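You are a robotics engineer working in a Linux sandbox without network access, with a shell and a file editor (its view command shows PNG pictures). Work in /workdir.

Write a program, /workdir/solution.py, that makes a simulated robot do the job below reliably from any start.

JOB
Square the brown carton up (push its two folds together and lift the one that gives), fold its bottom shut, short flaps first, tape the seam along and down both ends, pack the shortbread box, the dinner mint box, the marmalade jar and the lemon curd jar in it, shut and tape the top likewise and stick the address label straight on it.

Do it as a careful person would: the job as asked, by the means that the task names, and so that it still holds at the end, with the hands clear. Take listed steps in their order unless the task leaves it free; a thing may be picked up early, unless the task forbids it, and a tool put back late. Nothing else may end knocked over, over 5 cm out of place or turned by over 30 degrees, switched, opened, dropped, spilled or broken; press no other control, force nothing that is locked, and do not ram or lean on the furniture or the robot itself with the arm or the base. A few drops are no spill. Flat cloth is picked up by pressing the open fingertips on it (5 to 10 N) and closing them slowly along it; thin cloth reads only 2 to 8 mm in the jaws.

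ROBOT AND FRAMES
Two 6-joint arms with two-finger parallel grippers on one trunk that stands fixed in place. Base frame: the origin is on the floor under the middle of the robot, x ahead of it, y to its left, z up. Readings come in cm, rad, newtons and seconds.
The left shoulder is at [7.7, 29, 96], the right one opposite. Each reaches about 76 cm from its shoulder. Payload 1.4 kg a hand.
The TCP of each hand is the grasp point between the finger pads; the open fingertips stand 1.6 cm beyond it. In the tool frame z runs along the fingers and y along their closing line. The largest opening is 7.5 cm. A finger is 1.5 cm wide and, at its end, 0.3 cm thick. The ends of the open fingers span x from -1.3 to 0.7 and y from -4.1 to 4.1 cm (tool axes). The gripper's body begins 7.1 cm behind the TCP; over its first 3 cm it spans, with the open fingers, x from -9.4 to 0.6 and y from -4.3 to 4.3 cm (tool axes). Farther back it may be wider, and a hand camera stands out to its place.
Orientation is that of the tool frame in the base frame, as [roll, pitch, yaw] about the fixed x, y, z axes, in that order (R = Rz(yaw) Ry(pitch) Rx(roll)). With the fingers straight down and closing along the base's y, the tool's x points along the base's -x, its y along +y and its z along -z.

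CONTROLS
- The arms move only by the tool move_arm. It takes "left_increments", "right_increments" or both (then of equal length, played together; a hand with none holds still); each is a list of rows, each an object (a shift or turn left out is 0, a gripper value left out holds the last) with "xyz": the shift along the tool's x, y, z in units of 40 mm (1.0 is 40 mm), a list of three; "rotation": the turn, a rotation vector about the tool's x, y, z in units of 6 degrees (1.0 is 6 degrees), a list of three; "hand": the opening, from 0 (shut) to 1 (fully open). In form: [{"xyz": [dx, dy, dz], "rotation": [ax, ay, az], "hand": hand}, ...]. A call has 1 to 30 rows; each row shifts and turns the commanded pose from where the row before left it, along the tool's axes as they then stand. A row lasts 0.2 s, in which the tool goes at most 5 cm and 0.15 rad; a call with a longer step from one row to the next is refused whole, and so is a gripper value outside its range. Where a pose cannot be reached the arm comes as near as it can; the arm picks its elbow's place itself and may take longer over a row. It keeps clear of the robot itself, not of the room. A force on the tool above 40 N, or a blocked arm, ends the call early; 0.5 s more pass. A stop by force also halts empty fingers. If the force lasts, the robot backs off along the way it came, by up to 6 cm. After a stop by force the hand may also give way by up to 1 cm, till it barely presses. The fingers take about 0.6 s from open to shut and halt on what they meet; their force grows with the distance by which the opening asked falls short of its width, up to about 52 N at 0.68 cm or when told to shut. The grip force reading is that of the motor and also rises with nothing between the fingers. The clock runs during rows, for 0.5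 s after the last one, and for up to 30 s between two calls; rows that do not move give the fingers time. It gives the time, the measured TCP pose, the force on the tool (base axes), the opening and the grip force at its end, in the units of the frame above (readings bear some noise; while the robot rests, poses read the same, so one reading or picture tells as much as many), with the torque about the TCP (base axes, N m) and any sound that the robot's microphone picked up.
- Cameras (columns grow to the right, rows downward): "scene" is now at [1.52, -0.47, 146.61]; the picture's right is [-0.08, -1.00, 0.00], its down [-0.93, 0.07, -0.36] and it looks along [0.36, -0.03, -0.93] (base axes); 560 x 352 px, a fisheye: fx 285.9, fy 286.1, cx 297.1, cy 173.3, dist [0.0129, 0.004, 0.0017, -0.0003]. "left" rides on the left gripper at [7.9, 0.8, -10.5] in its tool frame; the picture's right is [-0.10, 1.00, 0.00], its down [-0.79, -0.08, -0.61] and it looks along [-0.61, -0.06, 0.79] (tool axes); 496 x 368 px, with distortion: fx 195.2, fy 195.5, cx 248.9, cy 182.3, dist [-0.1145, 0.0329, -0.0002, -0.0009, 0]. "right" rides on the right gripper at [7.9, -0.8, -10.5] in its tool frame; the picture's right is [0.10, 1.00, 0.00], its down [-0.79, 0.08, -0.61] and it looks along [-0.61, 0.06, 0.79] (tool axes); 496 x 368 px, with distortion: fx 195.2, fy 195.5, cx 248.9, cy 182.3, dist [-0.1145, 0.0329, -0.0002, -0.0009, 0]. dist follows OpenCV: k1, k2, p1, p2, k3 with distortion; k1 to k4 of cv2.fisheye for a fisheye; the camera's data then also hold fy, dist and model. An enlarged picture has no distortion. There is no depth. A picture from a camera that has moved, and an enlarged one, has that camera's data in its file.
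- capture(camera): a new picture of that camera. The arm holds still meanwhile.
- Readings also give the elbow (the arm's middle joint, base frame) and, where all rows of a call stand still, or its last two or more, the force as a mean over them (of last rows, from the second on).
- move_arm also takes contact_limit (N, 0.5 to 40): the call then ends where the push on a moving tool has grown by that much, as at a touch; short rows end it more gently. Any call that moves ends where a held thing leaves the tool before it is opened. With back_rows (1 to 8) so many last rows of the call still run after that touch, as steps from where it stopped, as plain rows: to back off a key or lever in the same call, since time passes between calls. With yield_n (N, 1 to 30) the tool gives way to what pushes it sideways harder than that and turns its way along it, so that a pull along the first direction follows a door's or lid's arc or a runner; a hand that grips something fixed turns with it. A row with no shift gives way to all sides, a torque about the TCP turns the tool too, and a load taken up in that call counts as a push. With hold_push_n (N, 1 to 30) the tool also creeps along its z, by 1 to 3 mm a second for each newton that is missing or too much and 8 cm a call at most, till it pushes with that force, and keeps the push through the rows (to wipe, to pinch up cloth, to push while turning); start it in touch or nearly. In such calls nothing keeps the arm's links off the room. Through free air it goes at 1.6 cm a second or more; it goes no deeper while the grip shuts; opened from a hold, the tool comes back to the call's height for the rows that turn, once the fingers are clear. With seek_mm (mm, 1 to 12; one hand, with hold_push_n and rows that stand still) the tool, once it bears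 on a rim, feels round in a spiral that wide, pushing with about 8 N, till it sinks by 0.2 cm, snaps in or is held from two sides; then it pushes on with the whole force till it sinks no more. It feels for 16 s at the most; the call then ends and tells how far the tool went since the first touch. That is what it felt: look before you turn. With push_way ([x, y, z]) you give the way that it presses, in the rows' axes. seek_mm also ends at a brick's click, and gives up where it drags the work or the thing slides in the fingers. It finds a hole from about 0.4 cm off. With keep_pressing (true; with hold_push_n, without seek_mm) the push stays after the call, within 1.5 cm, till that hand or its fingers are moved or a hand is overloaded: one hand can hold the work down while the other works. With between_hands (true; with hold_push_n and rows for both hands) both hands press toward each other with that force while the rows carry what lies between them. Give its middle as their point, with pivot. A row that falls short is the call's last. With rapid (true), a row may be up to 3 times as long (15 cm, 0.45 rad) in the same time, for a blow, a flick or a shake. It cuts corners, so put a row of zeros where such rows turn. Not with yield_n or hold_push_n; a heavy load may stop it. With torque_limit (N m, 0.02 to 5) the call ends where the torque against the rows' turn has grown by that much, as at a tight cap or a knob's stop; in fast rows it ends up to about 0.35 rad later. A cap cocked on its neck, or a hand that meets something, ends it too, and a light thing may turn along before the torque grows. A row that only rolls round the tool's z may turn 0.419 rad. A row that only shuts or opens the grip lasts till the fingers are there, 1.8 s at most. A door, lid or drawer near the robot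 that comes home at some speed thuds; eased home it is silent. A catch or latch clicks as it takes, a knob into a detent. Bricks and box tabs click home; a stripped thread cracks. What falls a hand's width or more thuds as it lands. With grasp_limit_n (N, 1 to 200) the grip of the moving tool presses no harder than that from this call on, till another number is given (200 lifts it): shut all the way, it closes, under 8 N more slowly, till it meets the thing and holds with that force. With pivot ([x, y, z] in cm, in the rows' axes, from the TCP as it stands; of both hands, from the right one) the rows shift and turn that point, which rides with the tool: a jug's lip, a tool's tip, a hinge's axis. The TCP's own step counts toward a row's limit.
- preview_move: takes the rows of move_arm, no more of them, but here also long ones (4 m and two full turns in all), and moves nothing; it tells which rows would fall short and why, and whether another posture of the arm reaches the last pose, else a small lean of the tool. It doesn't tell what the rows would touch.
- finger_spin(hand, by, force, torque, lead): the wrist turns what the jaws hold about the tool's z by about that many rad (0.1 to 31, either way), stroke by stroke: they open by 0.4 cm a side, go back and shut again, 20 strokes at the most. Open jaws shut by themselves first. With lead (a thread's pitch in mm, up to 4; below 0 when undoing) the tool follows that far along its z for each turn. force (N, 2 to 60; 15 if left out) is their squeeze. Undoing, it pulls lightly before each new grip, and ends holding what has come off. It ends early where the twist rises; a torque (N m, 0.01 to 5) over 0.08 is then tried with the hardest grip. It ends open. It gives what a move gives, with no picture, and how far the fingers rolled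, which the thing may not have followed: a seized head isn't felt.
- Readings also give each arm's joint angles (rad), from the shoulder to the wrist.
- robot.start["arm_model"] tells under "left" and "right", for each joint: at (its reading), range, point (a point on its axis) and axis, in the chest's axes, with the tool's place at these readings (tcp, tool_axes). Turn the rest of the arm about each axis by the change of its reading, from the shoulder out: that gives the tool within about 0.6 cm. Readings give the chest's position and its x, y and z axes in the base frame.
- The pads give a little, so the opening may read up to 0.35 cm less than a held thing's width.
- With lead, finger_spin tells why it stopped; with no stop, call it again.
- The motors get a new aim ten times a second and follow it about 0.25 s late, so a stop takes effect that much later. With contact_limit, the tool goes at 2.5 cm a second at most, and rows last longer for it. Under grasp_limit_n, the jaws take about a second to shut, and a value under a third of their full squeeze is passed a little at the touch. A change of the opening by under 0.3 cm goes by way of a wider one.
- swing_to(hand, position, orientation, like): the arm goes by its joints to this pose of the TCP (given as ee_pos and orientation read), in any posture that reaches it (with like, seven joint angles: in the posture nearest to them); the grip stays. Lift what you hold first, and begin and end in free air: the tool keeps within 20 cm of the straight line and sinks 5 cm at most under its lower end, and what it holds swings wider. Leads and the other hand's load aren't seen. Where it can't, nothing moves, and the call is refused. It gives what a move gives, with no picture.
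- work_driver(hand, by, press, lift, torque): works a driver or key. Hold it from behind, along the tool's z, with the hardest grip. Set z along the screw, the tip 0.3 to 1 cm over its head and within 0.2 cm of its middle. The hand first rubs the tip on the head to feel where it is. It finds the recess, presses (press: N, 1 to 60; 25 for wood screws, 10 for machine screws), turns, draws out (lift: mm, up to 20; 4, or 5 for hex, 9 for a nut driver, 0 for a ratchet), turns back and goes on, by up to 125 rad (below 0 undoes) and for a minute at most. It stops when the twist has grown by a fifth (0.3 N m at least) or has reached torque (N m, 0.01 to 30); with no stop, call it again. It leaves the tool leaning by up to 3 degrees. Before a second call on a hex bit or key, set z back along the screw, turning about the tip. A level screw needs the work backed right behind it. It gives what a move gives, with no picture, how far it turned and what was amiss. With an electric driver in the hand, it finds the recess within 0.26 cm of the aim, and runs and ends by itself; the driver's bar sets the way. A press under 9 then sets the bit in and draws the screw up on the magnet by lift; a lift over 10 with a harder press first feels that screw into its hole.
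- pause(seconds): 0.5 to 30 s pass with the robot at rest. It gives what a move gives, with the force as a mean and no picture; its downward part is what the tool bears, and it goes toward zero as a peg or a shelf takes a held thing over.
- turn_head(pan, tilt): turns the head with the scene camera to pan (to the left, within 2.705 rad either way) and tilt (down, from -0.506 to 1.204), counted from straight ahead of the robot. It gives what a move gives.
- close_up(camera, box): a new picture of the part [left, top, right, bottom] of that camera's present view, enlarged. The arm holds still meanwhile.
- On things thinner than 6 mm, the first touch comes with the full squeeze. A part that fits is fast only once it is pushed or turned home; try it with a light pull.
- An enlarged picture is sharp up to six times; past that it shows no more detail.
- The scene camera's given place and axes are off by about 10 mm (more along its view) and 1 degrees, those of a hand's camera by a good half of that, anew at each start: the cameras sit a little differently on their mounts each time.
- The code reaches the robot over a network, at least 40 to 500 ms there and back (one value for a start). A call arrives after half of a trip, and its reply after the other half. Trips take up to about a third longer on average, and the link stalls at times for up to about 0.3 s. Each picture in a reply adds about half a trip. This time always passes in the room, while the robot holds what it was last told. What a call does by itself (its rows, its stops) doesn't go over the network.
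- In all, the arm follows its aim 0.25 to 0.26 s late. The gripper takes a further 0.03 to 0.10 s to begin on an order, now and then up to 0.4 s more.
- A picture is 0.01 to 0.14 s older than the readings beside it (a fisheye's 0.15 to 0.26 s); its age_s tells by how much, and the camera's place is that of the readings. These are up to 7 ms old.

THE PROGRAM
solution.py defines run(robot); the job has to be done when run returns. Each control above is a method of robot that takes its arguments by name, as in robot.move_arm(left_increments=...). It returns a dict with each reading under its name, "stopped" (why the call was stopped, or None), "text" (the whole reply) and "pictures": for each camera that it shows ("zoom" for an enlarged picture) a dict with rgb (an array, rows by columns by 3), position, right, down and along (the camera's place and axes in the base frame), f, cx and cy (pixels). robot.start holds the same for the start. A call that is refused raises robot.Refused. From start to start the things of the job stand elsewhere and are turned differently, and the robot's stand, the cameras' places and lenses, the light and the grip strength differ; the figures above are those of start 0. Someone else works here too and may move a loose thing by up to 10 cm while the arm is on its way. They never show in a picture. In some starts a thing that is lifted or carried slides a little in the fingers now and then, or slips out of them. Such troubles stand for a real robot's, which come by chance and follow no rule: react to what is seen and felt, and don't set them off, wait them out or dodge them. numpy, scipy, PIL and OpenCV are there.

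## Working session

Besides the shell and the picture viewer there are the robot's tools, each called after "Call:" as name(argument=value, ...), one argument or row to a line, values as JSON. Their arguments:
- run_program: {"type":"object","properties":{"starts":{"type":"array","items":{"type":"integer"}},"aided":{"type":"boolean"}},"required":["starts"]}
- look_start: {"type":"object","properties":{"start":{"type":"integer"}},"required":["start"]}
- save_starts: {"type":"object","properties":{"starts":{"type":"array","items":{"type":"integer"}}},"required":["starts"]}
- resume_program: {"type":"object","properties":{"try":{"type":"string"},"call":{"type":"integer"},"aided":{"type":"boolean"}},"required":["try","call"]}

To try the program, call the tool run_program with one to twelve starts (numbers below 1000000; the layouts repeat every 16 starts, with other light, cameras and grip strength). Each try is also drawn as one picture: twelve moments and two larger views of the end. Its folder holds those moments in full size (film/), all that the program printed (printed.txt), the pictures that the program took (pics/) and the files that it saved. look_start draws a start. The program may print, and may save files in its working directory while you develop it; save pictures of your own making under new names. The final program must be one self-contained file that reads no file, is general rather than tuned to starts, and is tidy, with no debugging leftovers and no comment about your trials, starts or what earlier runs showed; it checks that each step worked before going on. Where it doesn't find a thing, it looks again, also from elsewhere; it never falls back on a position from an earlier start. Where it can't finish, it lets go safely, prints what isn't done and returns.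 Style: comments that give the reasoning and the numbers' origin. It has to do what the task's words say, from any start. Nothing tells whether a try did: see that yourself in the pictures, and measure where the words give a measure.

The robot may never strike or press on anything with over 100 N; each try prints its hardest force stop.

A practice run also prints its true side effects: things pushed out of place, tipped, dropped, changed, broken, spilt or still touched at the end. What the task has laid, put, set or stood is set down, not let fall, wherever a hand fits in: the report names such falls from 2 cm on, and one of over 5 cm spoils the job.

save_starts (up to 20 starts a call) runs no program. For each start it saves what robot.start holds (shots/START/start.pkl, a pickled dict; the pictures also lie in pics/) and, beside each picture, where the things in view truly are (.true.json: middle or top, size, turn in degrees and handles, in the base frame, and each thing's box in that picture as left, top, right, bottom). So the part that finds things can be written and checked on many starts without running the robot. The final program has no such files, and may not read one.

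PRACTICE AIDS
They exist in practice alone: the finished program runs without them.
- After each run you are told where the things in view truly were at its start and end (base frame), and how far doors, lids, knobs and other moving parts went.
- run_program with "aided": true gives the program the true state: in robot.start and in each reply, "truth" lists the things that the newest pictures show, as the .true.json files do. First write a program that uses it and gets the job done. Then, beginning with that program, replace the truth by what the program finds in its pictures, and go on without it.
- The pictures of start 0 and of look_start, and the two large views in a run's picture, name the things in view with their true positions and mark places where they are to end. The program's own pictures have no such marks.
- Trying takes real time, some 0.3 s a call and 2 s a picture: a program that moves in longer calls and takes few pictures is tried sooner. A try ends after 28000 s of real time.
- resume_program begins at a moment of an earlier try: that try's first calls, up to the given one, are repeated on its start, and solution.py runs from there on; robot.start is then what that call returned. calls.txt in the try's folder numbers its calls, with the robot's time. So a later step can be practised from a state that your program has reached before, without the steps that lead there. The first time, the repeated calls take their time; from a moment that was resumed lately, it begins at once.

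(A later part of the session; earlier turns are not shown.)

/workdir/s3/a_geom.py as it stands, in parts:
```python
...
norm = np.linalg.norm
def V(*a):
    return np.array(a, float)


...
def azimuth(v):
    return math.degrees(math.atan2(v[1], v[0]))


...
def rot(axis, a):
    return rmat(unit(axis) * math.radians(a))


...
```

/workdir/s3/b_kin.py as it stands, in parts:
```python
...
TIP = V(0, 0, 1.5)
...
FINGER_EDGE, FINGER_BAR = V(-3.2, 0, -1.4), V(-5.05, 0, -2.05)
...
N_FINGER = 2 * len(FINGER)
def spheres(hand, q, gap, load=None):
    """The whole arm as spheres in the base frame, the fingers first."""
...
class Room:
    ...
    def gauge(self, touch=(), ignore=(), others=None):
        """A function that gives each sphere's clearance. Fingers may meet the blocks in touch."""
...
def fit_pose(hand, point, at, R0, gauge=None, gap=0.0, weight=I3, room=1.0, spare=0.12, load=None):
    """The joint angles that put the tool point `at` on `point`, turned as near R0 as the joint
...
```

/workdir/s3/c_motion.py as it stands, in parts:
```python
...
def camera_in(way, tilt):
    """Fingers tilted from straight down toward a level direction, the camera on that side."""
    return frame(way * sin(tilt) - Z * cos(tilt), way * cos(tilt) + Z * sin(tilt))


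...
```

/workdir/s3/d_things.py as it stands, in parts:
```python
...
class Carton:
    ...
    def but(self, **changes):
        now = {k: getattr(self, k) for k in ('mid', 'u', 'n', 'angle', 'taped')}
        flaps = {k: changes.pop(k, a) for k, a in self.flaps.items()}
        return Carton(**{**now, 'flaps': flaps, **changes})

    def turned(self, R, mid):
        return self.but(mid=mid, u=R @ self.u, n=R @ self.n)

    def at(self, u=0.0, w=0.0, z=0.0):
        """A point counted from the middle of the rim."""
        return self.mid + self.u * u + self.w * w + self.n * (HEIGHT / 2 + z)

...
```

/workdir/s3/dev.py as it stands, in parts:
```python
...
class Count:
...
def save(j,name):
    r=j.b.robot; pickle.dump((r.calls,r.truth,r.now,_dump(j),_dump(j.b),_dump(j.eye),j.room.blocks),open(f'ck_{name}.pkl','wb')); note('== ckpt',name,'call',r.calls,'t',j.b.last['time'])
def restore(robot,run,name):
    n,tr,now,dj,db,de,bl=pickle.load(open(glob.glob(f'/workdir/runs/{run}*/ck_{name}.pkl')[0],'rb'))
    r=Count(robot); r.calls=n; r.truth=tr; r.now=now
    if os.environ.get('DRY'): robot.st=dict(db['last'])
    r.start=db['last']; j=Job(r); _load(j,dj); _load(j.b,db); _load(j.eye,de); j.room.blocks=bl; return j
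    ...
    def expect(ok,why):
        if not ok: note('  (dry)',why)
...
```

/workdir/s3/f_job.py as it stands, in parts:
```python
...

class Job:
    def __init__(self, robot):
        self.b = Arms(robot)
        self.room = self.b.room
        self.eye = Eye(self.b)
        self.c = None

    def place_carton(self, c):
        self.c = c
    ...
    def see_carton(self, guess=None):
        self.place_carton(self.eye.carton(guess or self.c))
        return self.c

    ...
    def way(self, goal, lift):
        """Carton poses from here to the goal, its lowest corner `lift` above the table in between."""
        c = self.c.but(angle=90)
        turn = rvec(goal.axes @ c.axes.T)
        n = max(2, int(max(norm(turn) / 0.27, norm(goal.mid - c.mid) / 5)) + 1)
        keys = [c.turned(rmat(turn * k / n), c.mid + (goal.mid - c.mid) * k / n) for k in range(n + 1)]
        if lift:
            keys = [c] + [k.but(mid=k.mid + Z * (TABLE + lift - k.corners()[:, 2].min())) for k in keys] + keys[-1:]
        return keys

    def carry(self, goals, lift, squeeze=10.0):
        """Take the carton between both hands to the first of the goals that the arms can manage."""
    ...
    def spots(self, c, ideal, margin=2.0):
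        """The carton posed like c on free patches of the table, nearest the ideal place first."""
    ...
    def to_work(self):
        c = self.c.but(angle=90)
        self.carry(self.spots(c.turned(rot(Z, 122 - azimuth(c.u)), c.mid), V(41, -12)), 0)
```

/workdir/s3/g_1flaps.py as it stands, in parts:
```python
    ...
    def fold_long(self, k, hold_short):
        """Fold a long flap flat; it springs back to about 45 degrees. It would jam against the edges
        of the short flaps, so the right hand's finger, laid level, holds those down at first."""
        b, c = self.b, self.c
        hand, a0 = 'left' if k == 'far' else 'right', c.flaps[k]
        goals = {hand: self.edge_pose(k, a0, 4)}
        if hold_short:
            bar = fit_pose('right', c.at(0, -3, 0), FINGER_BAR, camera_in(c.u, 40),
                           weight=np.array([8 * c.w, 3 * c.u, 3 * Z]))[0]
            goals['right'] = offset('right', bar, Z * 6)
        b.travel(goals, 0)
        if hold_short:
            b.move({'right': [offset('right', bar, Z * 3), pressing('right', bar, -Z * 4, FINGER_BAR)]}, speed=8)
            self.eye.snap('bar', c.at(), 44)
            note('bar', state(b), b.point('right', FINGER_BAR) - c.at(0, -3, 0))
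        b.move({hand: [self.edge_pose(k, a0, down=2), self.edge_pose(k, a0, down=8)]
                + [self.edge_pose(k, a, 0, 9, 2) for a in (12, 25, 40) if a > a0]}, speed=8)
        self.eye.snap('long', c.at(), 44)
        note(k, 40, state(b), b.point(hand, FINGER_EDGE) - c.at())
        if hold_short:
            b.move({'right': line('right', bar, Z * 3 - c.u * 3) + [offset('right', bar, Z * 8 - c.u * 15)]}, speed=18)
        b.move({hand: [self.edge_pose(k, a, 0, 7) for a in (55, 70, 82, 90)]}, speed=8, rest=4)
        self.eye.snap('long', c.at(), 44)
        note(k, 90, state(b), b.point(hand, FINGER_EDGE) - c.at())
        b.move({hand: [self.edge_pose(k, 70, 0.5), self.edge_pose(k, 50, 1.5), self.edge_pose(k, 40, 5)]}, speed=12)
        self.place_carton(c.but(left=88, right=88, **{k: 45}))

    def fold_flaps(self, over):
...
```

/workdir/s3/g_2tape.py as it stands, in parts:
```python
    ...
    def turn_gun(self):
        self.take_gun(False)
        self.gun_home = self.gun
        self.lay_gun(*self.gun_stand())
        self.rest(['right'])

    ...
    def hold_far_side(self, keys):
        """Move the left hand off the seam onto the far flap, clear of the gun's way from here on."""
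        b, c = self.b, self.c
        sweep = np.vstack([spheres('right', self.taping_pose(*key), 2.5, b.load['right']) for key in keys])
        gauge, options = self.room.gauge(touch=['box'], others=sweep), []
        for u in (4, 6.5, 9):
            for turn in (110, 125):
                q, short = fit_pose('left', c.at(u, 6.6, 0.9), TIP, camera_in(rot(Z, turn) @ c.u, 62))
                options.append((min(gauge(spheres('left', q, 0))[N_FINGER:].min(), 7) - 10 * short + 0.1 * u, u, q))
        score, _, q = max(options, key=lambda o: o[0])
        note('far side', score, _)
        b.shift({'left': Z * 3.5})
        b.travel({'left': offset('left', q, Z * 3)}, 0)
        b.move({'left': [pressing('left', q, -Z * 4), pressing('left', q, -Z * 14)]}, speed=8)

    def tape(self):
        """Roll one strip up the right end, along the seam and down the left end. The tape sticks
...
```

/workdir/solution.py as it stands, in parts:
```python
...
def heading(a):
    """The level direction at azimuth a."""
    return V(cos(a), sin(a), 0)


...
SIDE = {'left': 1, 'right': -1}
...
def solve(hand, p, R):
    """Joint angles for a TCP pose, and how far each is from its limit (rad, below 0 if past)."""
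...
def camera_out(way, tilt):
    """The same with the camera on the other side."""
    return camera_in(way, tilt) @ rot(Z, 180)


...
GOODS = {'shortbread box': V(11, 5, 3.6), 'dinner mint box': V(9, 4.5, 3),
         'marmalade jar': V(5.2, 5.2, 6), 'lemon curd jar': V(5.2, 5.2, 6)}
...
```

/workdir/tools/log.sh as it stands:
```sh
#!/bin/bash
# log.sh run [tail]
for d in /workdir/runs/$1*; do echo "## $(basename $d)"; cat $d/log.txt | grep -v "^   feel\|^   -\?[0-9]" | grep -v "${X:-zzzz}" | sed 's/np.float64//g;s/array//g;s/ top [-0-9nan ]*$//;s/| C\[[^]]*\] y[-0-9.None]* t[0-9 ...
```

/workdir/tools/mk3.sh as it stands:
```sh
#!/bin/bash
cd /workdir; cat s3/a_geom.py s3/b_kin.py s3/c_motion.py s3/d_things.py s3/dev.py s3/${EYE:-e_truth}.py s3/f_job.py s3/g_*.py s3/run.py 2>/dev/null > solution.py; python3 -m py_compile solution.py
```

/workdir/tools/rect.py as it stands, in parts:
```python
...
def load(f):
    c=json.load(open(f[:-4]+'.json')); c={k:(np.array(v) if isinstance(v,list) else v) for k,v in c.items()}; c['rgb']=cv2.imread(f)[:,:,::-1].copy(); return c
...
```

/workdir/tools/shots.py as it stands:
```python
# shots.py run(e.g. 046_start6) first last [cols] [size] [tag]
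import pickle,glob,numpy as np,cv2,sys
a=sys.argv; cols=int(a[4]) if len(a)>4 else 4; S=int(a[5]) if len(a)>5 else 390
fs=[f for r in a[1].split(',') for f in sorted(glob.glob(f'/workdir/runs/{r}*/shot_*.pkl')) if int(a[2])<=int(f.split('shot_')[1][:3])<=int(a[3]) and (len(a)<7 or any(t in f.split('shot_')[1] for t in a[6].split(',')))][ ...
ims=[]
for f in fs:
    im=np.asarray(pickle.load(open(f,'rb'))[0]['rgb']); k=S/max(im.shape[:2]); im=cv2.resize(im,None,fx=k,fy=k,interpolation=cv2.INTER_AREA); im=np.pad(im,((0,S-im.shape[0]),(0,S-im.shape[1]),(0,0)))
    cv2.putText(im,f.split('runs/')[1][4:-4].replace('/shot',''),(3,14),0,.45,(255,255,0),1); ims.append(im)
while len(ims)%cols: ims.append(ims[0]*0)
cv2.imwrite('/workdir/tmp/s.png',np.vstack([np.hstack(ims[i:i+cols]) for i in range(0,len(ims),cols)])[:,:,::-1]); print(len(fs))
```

```bash
cd /workdir; python3 - <<'E'
import re
def sub(f,a,b):
    s=open(f).read(); assert a in s,(f,a); open(f,'w').write(s.replace(a,b,1))
sub('s3/f_job.py','''        c = self.c.but(angle=90)
        self.carry(self.spots(c.turned(rot(Z, 122 - azimuth(c.u)), c.mid), V(41, -12)), 0)
''','''        """Turn the carton to where both arms have room for the flaps and the tape."""
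        for _ in range(4):
            c = self.c.but(angle=90)
            if abs(azimuth(c.u) - WORK_TURN) < 4.5 and norm(c.mid[:2] - WORK_PLACE) < 9:
                return
            self.carry(self.spots(c.turned(rot(Z, WORK_TURN + 1 - azimuth(c.u)), c.mid), WORK_PLACE), 0, 7)
            self.see_carton()
        expect(False, 'the carton would not turn')
''')
sub('s3/f_job.py','class Job:','''# With the carton here and its seam at this azimuth, the arms stay 5 cm apart while they tape it.
WORK_PLACE, WORK_TURN = V(41, -16), 129


class Job:''')
sub('s3/g_1flaps.py','''            bar = fit_pose('right', c.at(0, -3, 0), FINGER_BAR, camera_in(c.u, 40),''','''            # Turned 10 degrees off the seam, the wrist stays out of the far flap's way.
            bar = fit_pose('right', c.at(0, -2.6, 0), FINGER_BAR, camera_in(rot(Z, -10) @ c.u, 40),''')
sub('s3/g_2tape.py','''            for turn in (110, 125):
                q, short = fit_pose('left', c.at(u, 6.6, 0.9), TIP, camera_in(rot(Z, turn) @ c.u, 62))
                options.append((min(gauge(spheres('left', q, 0))[N_FINGER:].min(), 7) - 10 * short + 0.1 * u, u, q))''',
'''            for turn, tilt in ((110, 62), (125, 62), (125, 72), (140, 62), (140, 72)):
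                q, short = fit_pose('left', c.at(u, 6.6, 0.9), TIP, camera_in(rot(Z, turn) @ c.u, tilt))
                options.append((min(gauge(spheres('left', q, 0))[N_FINGER:].min(), 6) - 10 * short + 0.05 * u
                                - 0.02 * tilt, (u, turn, tilt), q))''')
E
cat > s3/run.py <<'E'
def run(robot):
    j=restore(robot,'046_start0','stand')
    j.to_work(); save(j,'work')
    j.fold_flaps(135); save(j,'flaps0')
    j.turn_gun(); save(j,'gun')
    j.tape(); save(j,'taped0')
E
tools/mk3.sh; timeout 500 python3 tools/dry3.py 0 | tail -3; grep -a "carry\|far side\|stand\|dry" tmp/log.txt | cut -c1-150
```

```text
dry ok 177 s 66 calls
carry [ 44.  -15.   87.6] 130 [0.25, -0.21]
carry [ 44.  -18.   87.6] 130 [0.25, -0.37]
carry [ 44.  -12.   87.6] 130 [0.25, 0.1]
  (dry) the tape gun is not in the hand
stand 6.18 [ 58.2 -33.9  76.9] 42.0
  (dry) the tape gun is not in the hand
far side 5.09 (9, 110, 62)
  (dry) the tape was not cut
```

Call:
resume_program(
  try="046_start0",
  call=39,
  aided=true,
)

```text
start 0: the program ran to its end; ended at 241 s after 100 calls; force stops 0; side effects: none; picture: runs/048_start0/film.png
truly, at the start (base frame, cm): shortbread box middle [65.5, 14.0, 75.8], turned 95.0 degrees; brown carton inside top [43.0, 0.0, 82.8], turned -90.0 degrees; dinner mint box middle [66.2, -5.2, 75.5], turned 116.0 degrees; marmalade jar middle [49.9, 34.3, 77.0], turned 111.0 degrees; lemon curd jar middle [41.6, 35.6, 77.0], turned -94.0 degrees; address label middle [68.5, -23.5, 81.5], turned -90.0 degrees; brown carton left bottom flap middle [38.5, 3.5, 74.9], turned to 0.0 degrees (shut 90.0, open 0.0); brown carton front bottom flap middle [38.1, 0.0, 74.2], turned to 0.0 degrees (shut 90.0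, open 0.0); brown carton left wall middle [47.5, 3.5, 74.9], turned to 2.0 degrees (shut 90.0, open 0.0); red tape gun middle [51.4, -41.6, 76.9], turned 10.0 degrees; brown carton right bottom flap middle [38.5, -20.5, 74.5], turned to -0.0 degrees (shut 90.0, open 0.0); brown carton left top flap middle [56.5, 3.5, 74.9], turned to 0.0 degrees (shut 90.0, open 0.0); brown carton back bottom flap middle [38.1, -17.0, 75.2], turned to 0.0 degrees (shut 90.0, open 0.0); brown carton back wall middle [47.5, -17.0, 75.2], turned to 178.0 degrees (shut 90.0, open 0.0); microwave timer dial middle [58.0, 46.6, 100.7], turned to 0.0 degrees (shut 0.0, open 300.0); microwave power dial middle [58.0, 46.6, 110.4], turned to 180.0 degrees (shut 0.0, open 180.0)
truly, at the end (base frame, cm): brown carton middle [38.5, -18.0, 87.6], turned -50.0 degrees; shortbread box middle [65.5, 14.0, 75.8], turned 95.0 degrees; brown carton inside top [45.2, -12.4, 92.1], turned -50.0 degrees; dinner mint box middle [66.3, -5.2, 75.5], turned 115.0 degrees; marmalade jar middle [49.9, 34.3, 77.0], turned 111.0 degrees; lemon curd jar middle [41.6, 35.6, 77.0], turned -94.0 degrees; address label middle [68.5, -23.5, 81.5], turned -90.0 degrees; microwave timer dial middle [58.0, 46.6, 100.7], turned to 0.0 degrees (shut 0.0, open 300.0); microwave power dial middle [58.0, 46.6, 110.4], turned to 180.0 degrees (shut 0.0, open 180.0); brown carton front bottom flap middle [41.8, -15.2, 92.7], turned to 90.2 degrees (shut 90.0, open 0.0); red tape gun middle [47.5, -39.8, 76.9], turned 42.0 degrees; brown carton right bottom flap middle [50.5, -18.5, 92.3], turned to 89.9 degrees (shut 90.0, open 0.0); brown carton right wall middle [53.2, -21.9, 87.6], turned to 88.4 degrees (shut 90.0, open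 0.0); brown carton front top flap middle [38.6, -17.9, 78.3], turned to 1.5 degrees (shut 90.0, open 0.0); brown carton left bottom flap middle [40.2, -6.6, 92.3], turned to 89.9 degrees (shut 90.0, open 0.0); brown carton back bottom flap middle [48.8, -9.9, 92.7], turned to 90.2 degrees (shut 90.0, open 0.0)
truly, parts that move: brown carton left bottom flap turns from 90 (shut) to 0 (open) degrees: 0 at the start, 0 to 153.6 on the way, 89.9 at the end; brown carton front bottom flap turns from 90 (shut) to 0 (open) degrees: 0 at the start, -1.5 to 90.3 on the way, 90.2 at the end; brown carton left wall turns from 90 (shut) to 0 (open) degrees: 2 at the start, 2 to 135 on the way, 88.4 at the end; brown carton right bottom flap turns from 90 (shut) to 0 (open) degrees: -0 at the start, -0 to 140.6 on the way, 89.9 at the end; brown carton left top flap turns from 90 (shut) to 0 (open) degrees: 0 at the start, 0 to 0.7 on the way, 0.6 at the end; brown carton back bottom flap turns from 90 (shut) to 0 (open) degrees: 0 at the start, -1.5 to 90.3 on the way, 90.2 at the end; brown carton back wall turns from 90 (shut) to 0 (open) degrees: 178 at the start, 45 to 178 on the way, 91.6 at the end; microwave timer dial turns from 0 (shut) to 300 (open) degrees: 0 at the start, 0 to 0 on the way, 0 at the end
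```

```bash
cd /workdir; W=170 tools/log.sh 048; python3 tools/shots.py 048_start0 105 999 4 390
```

```text
## 048_start0
carry [44 -15 87.6] 130 [0.25, -0.21]
carry [44 -18 87.6] 130 [0.25, -0.37]
carry [44 -12 87.6] 130 [0.25, 0.1]
clamped [([0.4, 12 , 0.8]), ([-0.8, -12.5, 0.2])] | wall 88 bot -0 0 0 0
carried [([-7.5, 8.7, 1.4]), ([8.3, -10.1, -0.2])] | wall 90 bot -0 0 0 nan
 see [44.7 -11.8 87.6] 129.8 89 off [0.3 1 -0.2 0 ] res 0.03 4 [0, 0, 0, 0]
== ckpt work call 44 t 70.3
short 135 | wall 88 bot 154 141 -2 -2
 see [44.5 -13.1 87.6] 127.3 88 off [-0.2 -1.3 -2.5 0 ] res 0.04 4 [86, 78, -2, -2]
bar | wall 88 bot 92 96 -2 -2 top 1 nan 2 1 [0.3 -0.1 -0.1]
far 40 | wall 88 bot 92 96 -1 48 top 1 nan 1 1 [-2.7 6.6 6.6]
far 90 | wall 88 bot 90 90 -1 87 top 1 nan -0 nan [-4.1 5.5 1.4]
 see [44.9 -12.8 87.6] 128.3 88 off [0.5 0.3 1 -0 ] res 0.04 4 [86, 89, 46, -1]
near 40 | wall 89 bot 88 88 39 46 top nan -0 0 2 [1.8 -7.1 6.8]
near 90 | wall 89 bot 90 90 89 46 top nan -0 nan -0 [4.1 -5.5 1.3]
 see [44.7 -12.8 87.6] 127.8 88 off [-0.2 0 -0.5 -0 ] res 0.03 2 [88, 88, 46, 46]
== ckpt flaps0 call 70 t 129.8
gun gap 2.18
stand 5.77 [61.2 -33.9 76.9] 42.0
 gun off by [0.6 -1.5 -0.2] [-0 -0 -4.]
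== ckpt gun call 81 t 146.9
gun gap 2.18
 gun off by [-0.8 0.8 0.5] [5 1 0.]
shut [-0 0.3 1.1] | wall 88 bot 90 90 90 88
 see [44.9 -12.6 87.6] 127.8 88 off [0.2 0.1 -0.1 -0 ] res 0.04 3 [90, 90, 88, 90]
== ckpt hold0 call 91 t 173.2
roll (-16.5, -5, 110) read [-16.3 -0.1 -5.2] true [-16.4 0.2 -5.4] rot [1 -1 -2.] C[37.9, -17.8, 87.6] y-52.0 t90 wall 88 bot 90 90 90 88
 gun off by [0.3 0.1 -0.2] [-1 0 -2.]
roll (-15, -5, 110) read [-15 -0.2 -5.5] true [-15 -0.5 -5.4] rot [-0 0 1.] C[37.9, -17.8, 87.6] y-52.0 t90 wall 88 bot 90 90 90 88
 gun off by [-0.2 -0.2 0.1] [0 -0 1.]
roll (-13.6, -5, 110) read [-13.5 -0.4 -5.2] true [-13.6 -0.4 -5.3] rot [-0 0 0.] C[37.9, -17.8, 87.6] y-52.0 t90 wall 88 bot 90 90 90 88
 heard 100 rip
roll (-13.6, -1.2, 103) read [-13.2 -0.2 -1.3] true [-13.7 -0.1 -1.5] rot [-0 -1 -0.] C[37.9, -17.8, 87.6] y-52.0 t90 wall 88 bot 90 90 90 88
roll (-11.3, 2.25, 78) read [-11.4 -0.1 2.3] true [-10.9 0.1 1.8] rot [0 0 0.] C[37.9, -17.8, 87.6] y-52.0 t90 wall 88 bot 90 90 90 88
 gun off by [-0.2 0.5 -0.5] [0 0 0.]
roll (-11.1, 1.65, 78) read [-10.9 -0 1.6] true [-11.1 -0 1.7] rot [-0 -1 1.] C[37.9, -17.8, 87.6] y-52.0 t90 wall 88 bot 90 90 90 89
 heard 107 rip, rip
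roll (-3, 1.65, 80) read [-2.7 -0.4 1.3] true [-3.2 -0.1 1.5] rot [-1 -1 -2.] C[37.8, -17.8, 87.6] y-52.0 t90 wall 88 bot 90 90 90 90
 gun off by [0.5 -0.2 0.2] [-1 -1 -2.]
far side 4.5 (9, 125, 72)
 heard 113 rip
roll (3, 1.65, 78) read [3.3 -0 1.6] true [3.3 -0.1 1.5] rot [0 -0 1.] C[37.8, -17.8, 87.6] y-52.0 t90 wall 88 bot 90 90 90 90
 gun off by [-0 -0.1 -0.1] [-1 0 1.]
 heard 116 rip, rip
roll (10.8, 1.65, 66) read [10.1 -0.4 1.7] true [10 -0.3 1.5] rot [-0 -1 -0.] C[37.8, -17.8, 87.6] y-52.0 t90 wall 88 bot 90 90 90 90
 gun off by [0.2 -0 -0.2] [-1 -1 -0.]
== ckpt far0 call 118 t 203.9
roll (14.0, -0.9, 42) read [13.9 -0.2 -0.7] true [14.1 0.3 -1 ] rot [0 -0 1.] C[37.8, -17.8, 87.7] y-52.0 t90 wall 88 bot 90 90 90 90
 gun off by [0.2 0.4 -0.3] [-0 0 1.]
roll (13.6, -1, 42) read [13.2 -0.2 -0.8] true [13.6 -0.3 -0.9] rot [1 0 0.] C[37.8, -17.8, 87.7] y-52.0 t90 wall 88 bot 90 90 90 90
 heard 124 rip
roll (13.6, -4.2, 42) read [13 -0.6 -4.2] true [13.2 -0.4 -4.5] rot [-0 1 -0.] C[38.5, -18.0, 87.6] y-50.0 t90 wall 88 bot 90 90 90 90
 heard 126 snap
roll (13.6, -4.2, 50) read [13 -0.4 -4.2] true [13.3 -0.5 -4.5] rot [1 1 1.] C[38.5, -18.0, 87.7] y-50.0 t90 wall 88 bot 90 90 90 90
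roll (16.6, 7, 85) read [16.9 0.1 6.9] true [16.8 -0.6 6.5] rot [1 1 -0.] C[38.5, -18.0, 87.7] y-50.0 t90 wall 88 bot 90 90 90 90
 see [45.3 -12.6 87.6] 130.2 88 off [0.4 0 2.4 -0 ] res 0.04 3 [90, 90, 90, 90]
 gun off by [-0.6 -0.6 0.4] [1 -1 -3.]
== ckpt taped0 call 139 t 240.6
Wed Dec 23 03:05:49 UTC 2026
15
```

View /workdir/tmp/s.png

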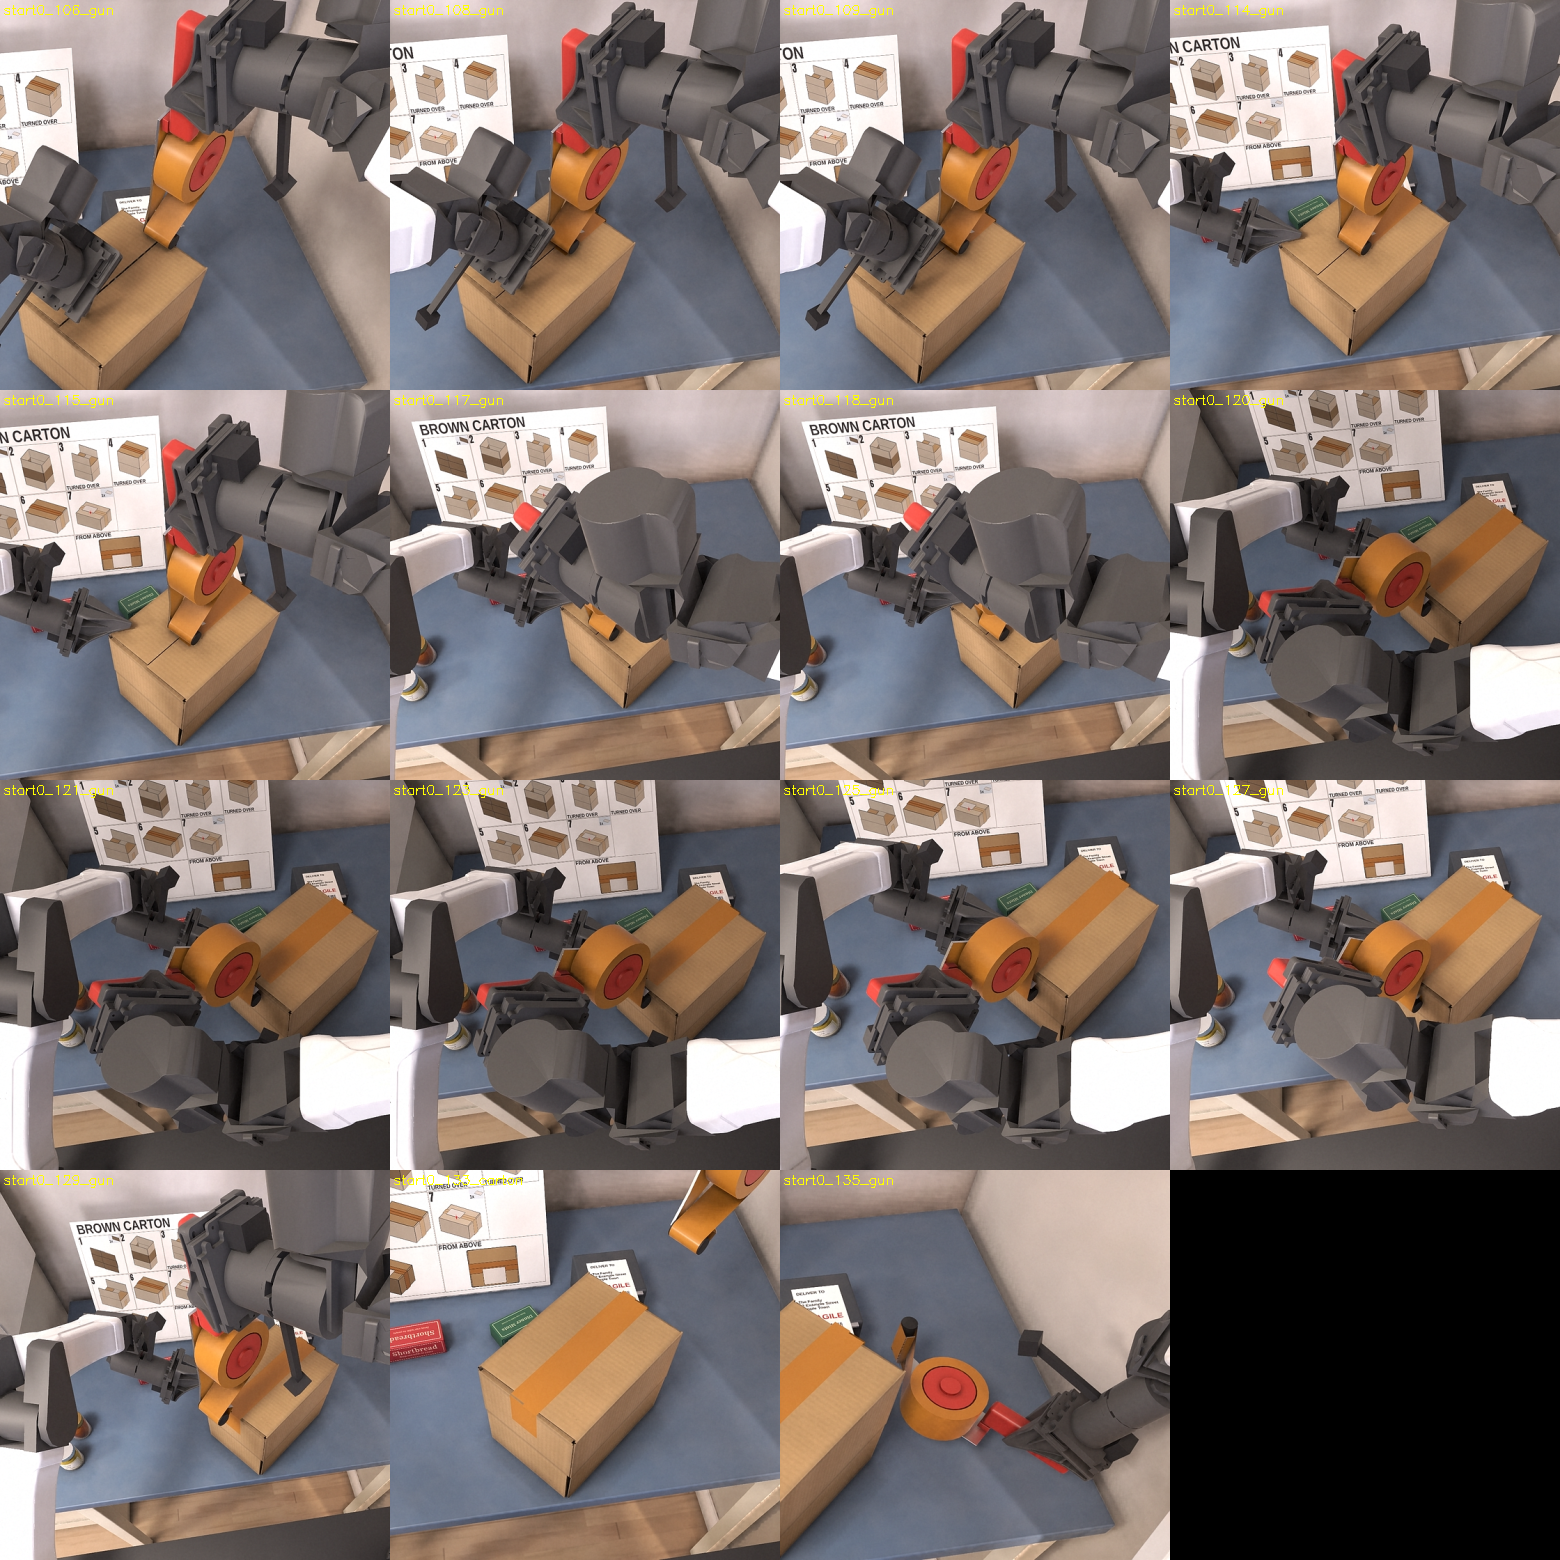

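```bash
cd /workdir; python3 - <<'E'
import pickle,cv2,numpy as np
im=np.asarray(pickle.load(open('runs/048_start0/shot_133_carton.pkl','rb'))[0]['rgb'])
a=cv2.resize(im[140:260,290:410],None,fx=4,fy=4,interpolation=cv2.INTER_CUBIC); b=cv2.resize(im[290:410,130:250],None,fx=4,fy=4,interpolation=cv2.INTER_CUBIC)
cv2.imwrite('tmp/s.png',np.hstack([a,b])[:,:,::-1])
E
python3 - <<'E'
import pickle,json
t=json.load(open('/workdir/shots/0/pics/000_scene.true.json'))['things']
for x in t:
    if 'label' in x['name'] or 'jar' in x['name'] or 'short' in x['name']: print(x)
E
```

```text
{'name': 'shortbread box', 'centre': [65.5, 14.0, 75.8], 'size': [11.0, 5.0, 3.6], 'yaw': 95.0, 'tilt': 0, 'foot_top_z': [74.0, 77.6], 'box': [219, 57, 256, 77]}
{'name': 'marmalade jar', 'centre': [49.9, 34.3, 77.0], 'size': [5.2, 5.2, 6.0], 'yaw': 111.0, 'tilt': 0, 'foot_top_z': [74.0, 80.0], 'box': [159, 100, 180, 125]}
{'name': 'lemon curd jar', 'centre': [41.6, 35.6, 77.0], 'size': [5.2, 5.2, 6.0], 'yaw': -94.0, 'tilt': 0, 'foot_top_z': [74.0, 80.0], 'box': [152, 123, 176, 149]}
{'name': 'address label', 'centre': [68.5, -23.5, 81.5], 'size': [7.6, 11.4, 0.0], 'yaw': -90.0, 'tilt': 0, 'foot_top_z': [81.4, 81.6], 'box': [339, 31, 368, 57]}
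```

View /workdir/tmp/s.png

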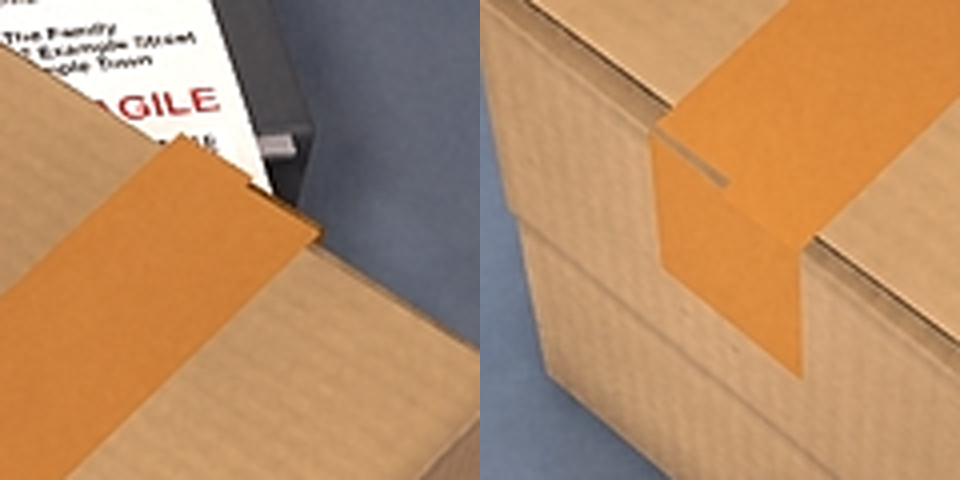

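```bash
cd /workdir; cat > tools/hdr.py <<'E'
import os,sys,pickle,json,glob,importlib.util,numpy as np
os.environ["DRY"]="1"; os.chdir('/workdir/tmp')
sp=importlib.util.spec_from_file_location('sol','/workdir/solution.py'); S=importlib.util.module_from_spec(sp); sys.modules['sol']=S; sp.loader.exec_module(S)
globals().update({k:v for k,v in S.__dict__.items() if not k.startswith('__')})
class R0: start=pickle.load(open('/workdir/shots/0/start.pkl','rb')); Refused=Exception; st=None
def truth(n): return {t['name']:t for t in json.load(open(f'/workdir/shots/{n}/pics/000_scene.true.json'))['things']}
E
cat > tools/goods1.py <<'E'
exec(open('/workdir/tools/hdr.py').read())
for n in range(16):
    T=truth(n); o=f'{n:2d} C{np.round(T["brown carton inside"]["top"][:2])} L{np.round(T["address label"]["centre"][:2]) if "address label" in T else ""} '
    for g in GOODS:
        if g not in T: o+=' ? |'; continue
        t=T[g]; p=V(*t['centre']); best=99
        if 'box' in g:
            for h in SIDE:
                for s in (1,-1):
                    a=heading(t['yaw'])*s
                    for tilt in (0,15):
                        for lean in range(0,40,4):
                          for sg in(1,-1):
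                            R=rot(a,lean*sg)@camera_out(a,tilt)
                            if solve(h,p+Z*.6-a*(0 if tilt==0 else -2.5),R)[1].min()>.08: best=min(best,lean)
            o+=f' {p[0]:.0f},{p[1]:.0f} y{t["yaw"]%180:.0f} lean {best} |'
        else: o+=f' {p[0]:.0f},{p[1]:.0f} r{norm(p[:2]-(6,30)):.0f} |'
    print(o)
E
python3 tools/goods1.py
```

```text
 0 C[43.  0.] L[ 68. -24.]  66,14 y95 lean 20 | 66,-5 y116 lean 32 | 50,34 r44 | 42,36 r36 |
 1 C[25. -4.] L[ 53. -22.]  52,8 y9 lean 0 | 54,29 y102 lean 0 | 28,18 r25 | 40,28 r34 |
 2 C[ 29. -10.] L[ 59. -34.]  48,17 y99 lean 0 | 51,5 y162 lean 0 | 31,9 r33 | 39,24 r34 |
 3 C[39. -7.] L[ 67. -29.]  40,16 y178 lean 0 | 64,10 y110 lean 32 | 58,21 r53 | 40,26 r34 |
 4 C[25. -4.] L[ 59. -28.]  37,21 y102 lean 0 | 56,-6 y73 lean 12 | 46,25 r40 | 29,21 r24 |
 5 C[ 36. -12.] L[ 58. -38.]  57,5 y116 lean 20 | 60,-25 y108 lean 4 | 32,11 r32 | 46,8 r46 |
 6 C[38.  0.] L[ 64. -24.]  61,22 y64 lean 4 | 62,9 y64 lean 20 | 33,25 r27 | 51,20 r46 |
 7 C[38. -9.] L[ 61. -34.]  55,19 y16 lean 0 | 58,5 y165 lean 36 | 31,12 r30 | 28,23 r23 |
 8 C[ 31. -14.] L[ 56. -31.]  44,6 y161 lean 0 | 61,3 y109 lean 28 | 28,12 r28 | 38,23 r33 |
 9 C[43. -4.] L[ 74. -23.]  63,19 y139 lean 36 | 67,6 y171 lean 99 | 39,29 r33 | 35,21 r30 |
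10 C[ 38. -12.] L[ 64. -32.]  29,18 y97 lean 0 | 42,10 y129 lean 0 | 54,21 r49 | 53,10 r51 |
11 C[30. -9.] L[ 61. -35.]  26,15 y85 lean 0 | 55,-19 y20 lean 0 | 50,9 r49 | 38,19 r34 |
12 C[ 45. -17.] L[ 68. -38.]  58,8 y118 lean 16 | 70,-26 y5 lean 99 | 69,3 r68 | 44,6 r45 |
13 C[38. -5.] L[ 64. -28.]  49,15 y42 lean 0 | 66,-5 y169 lean 99 | 63,19 r58 | 41,28 r35 |
14 C[37. -3.] L[ 68. -33.]  55,18 y20 lean 0 | 62,4 y77 lean 20 | 69,22 r64 | 42,15 r39 |
15 C[ 39. -12.] L[ 64. -32.]  31,8 y163 lean 0 | 62,6 y66 lean 20 | 58,18 r53 | 30,21 r26 |
```

```bash
cd /workdir; cat > tools/goods2.py <<'E'
exec(open('/workdir/tools/hdr.py').read())
for n in range(16):
    T=truth(n); o=f'{n:2d}'
    for g in list(GOODS)[:2]:
        t=T[g]; p=V(*t['centre']); res=[]
        for lean in (0,6,12):
          best=(99,)
          for h in SIDE:
            for s in (1,-1):
                a=heading(t['yaw'])*s
                for mis in range(-35,36,5):
                  if abs(mis)>=best[0]: continue
                  d=rot(Z,mis)@a
                  for kind,tilt in [(camera_out,t_) for t_ in(0,15,30,46)]+[(camera_in,t_) for t_ in(15,30)]:
                    for off in (-2.5,0,2.5):
                      for sg in(1,-1):
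                        R=rot(d,lean*sg)@kind(d,tilt); tip=p+a*off; tip[2]=75.1
                        if solve(h,tip-R@TIP,R)[1].min()>.08 and abs(mis)<best[0]: best=(abs(mis),h[0],kind.__name__[7:],tilt)
          res.append(best)
        o+=f' {p[0]:.0f},{p[1]:.0f} y{t["yaw"]%180:.0f} '+' '.join(''.join(map(str,r)) for r in res)+' |'
    print(o)
E
python3 tools/goods2.py
```

```text
 0 66,14 y95 20lout46 10lout46 0lout46 | 66,-5 y116 20lout46 10lout46 0lout46 |
 1 52,8 y9 0lout0 0lout0 0lout0 | 54,29 y102 0lout0 0lout0 0lout0 |
 2 48,17 y99 0lout0 0lout0 0lout0 | 51,5 y162 0lout15 0lout15 0lout0 |
 3 40,16 y178 0lin15 0lin15 0lin15 | 64,10 y110 0lout46 0lout30 0lout30 |
 4 37,21 y102 0lout0 0lout0 0lout0 | 56,-6 y73 0rout15 0rout15 0rout15 |
 5 57,5 y116 0lout30 0lout15 0lout15 | 60,-25 y108 0rout30 0rout0 0rout0 |
 6 61,22 y64 0lout30 0lout0 0lout0 | 62,9 y64 5rout46 0rout46 0rout46 |
 7 55,19 y16 0lout0 0lout0 0lout0 | 58,5 y165 0lout15 0lout15 0lout15 |
 8 44,6 y161 0lout0 0lout0 0lout0 | 61,3 y109 0lout46 0lout30 0lout30 |
 9 63,19 y139 0lout30 0lout15 0lout15 | 67,6 y171 0lout46 0lout46 0lout46 |
10 29,18 y97 0lout0 0lout0 0lout0 | 42,10 y129 0lin15 0lin15 0lin15 |
11 26,15 y85 0lout0 0lout0 0lout0 | 55,-19 y20 0rout0 0rout0 0rout0 |
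12 58,8 y118 0lout15 0lout15 0lout15 | 70,-26 y5 0rout30 0rout30 0rout30 |
13 49,15 y42 0lout0 0lout0 0lout0 | 66,-5 y169 0lout46 0lout46 0lout46 |
14 55,18 y20 0lout0 0lout0 0lout0 | 62,4 y77 5rout46 0rout46 0rout46 |
15 31,8 y163 0lin15 0lin15 0lin15 | 62,6 y66 0rout46 0rout46 0rout46 |
```

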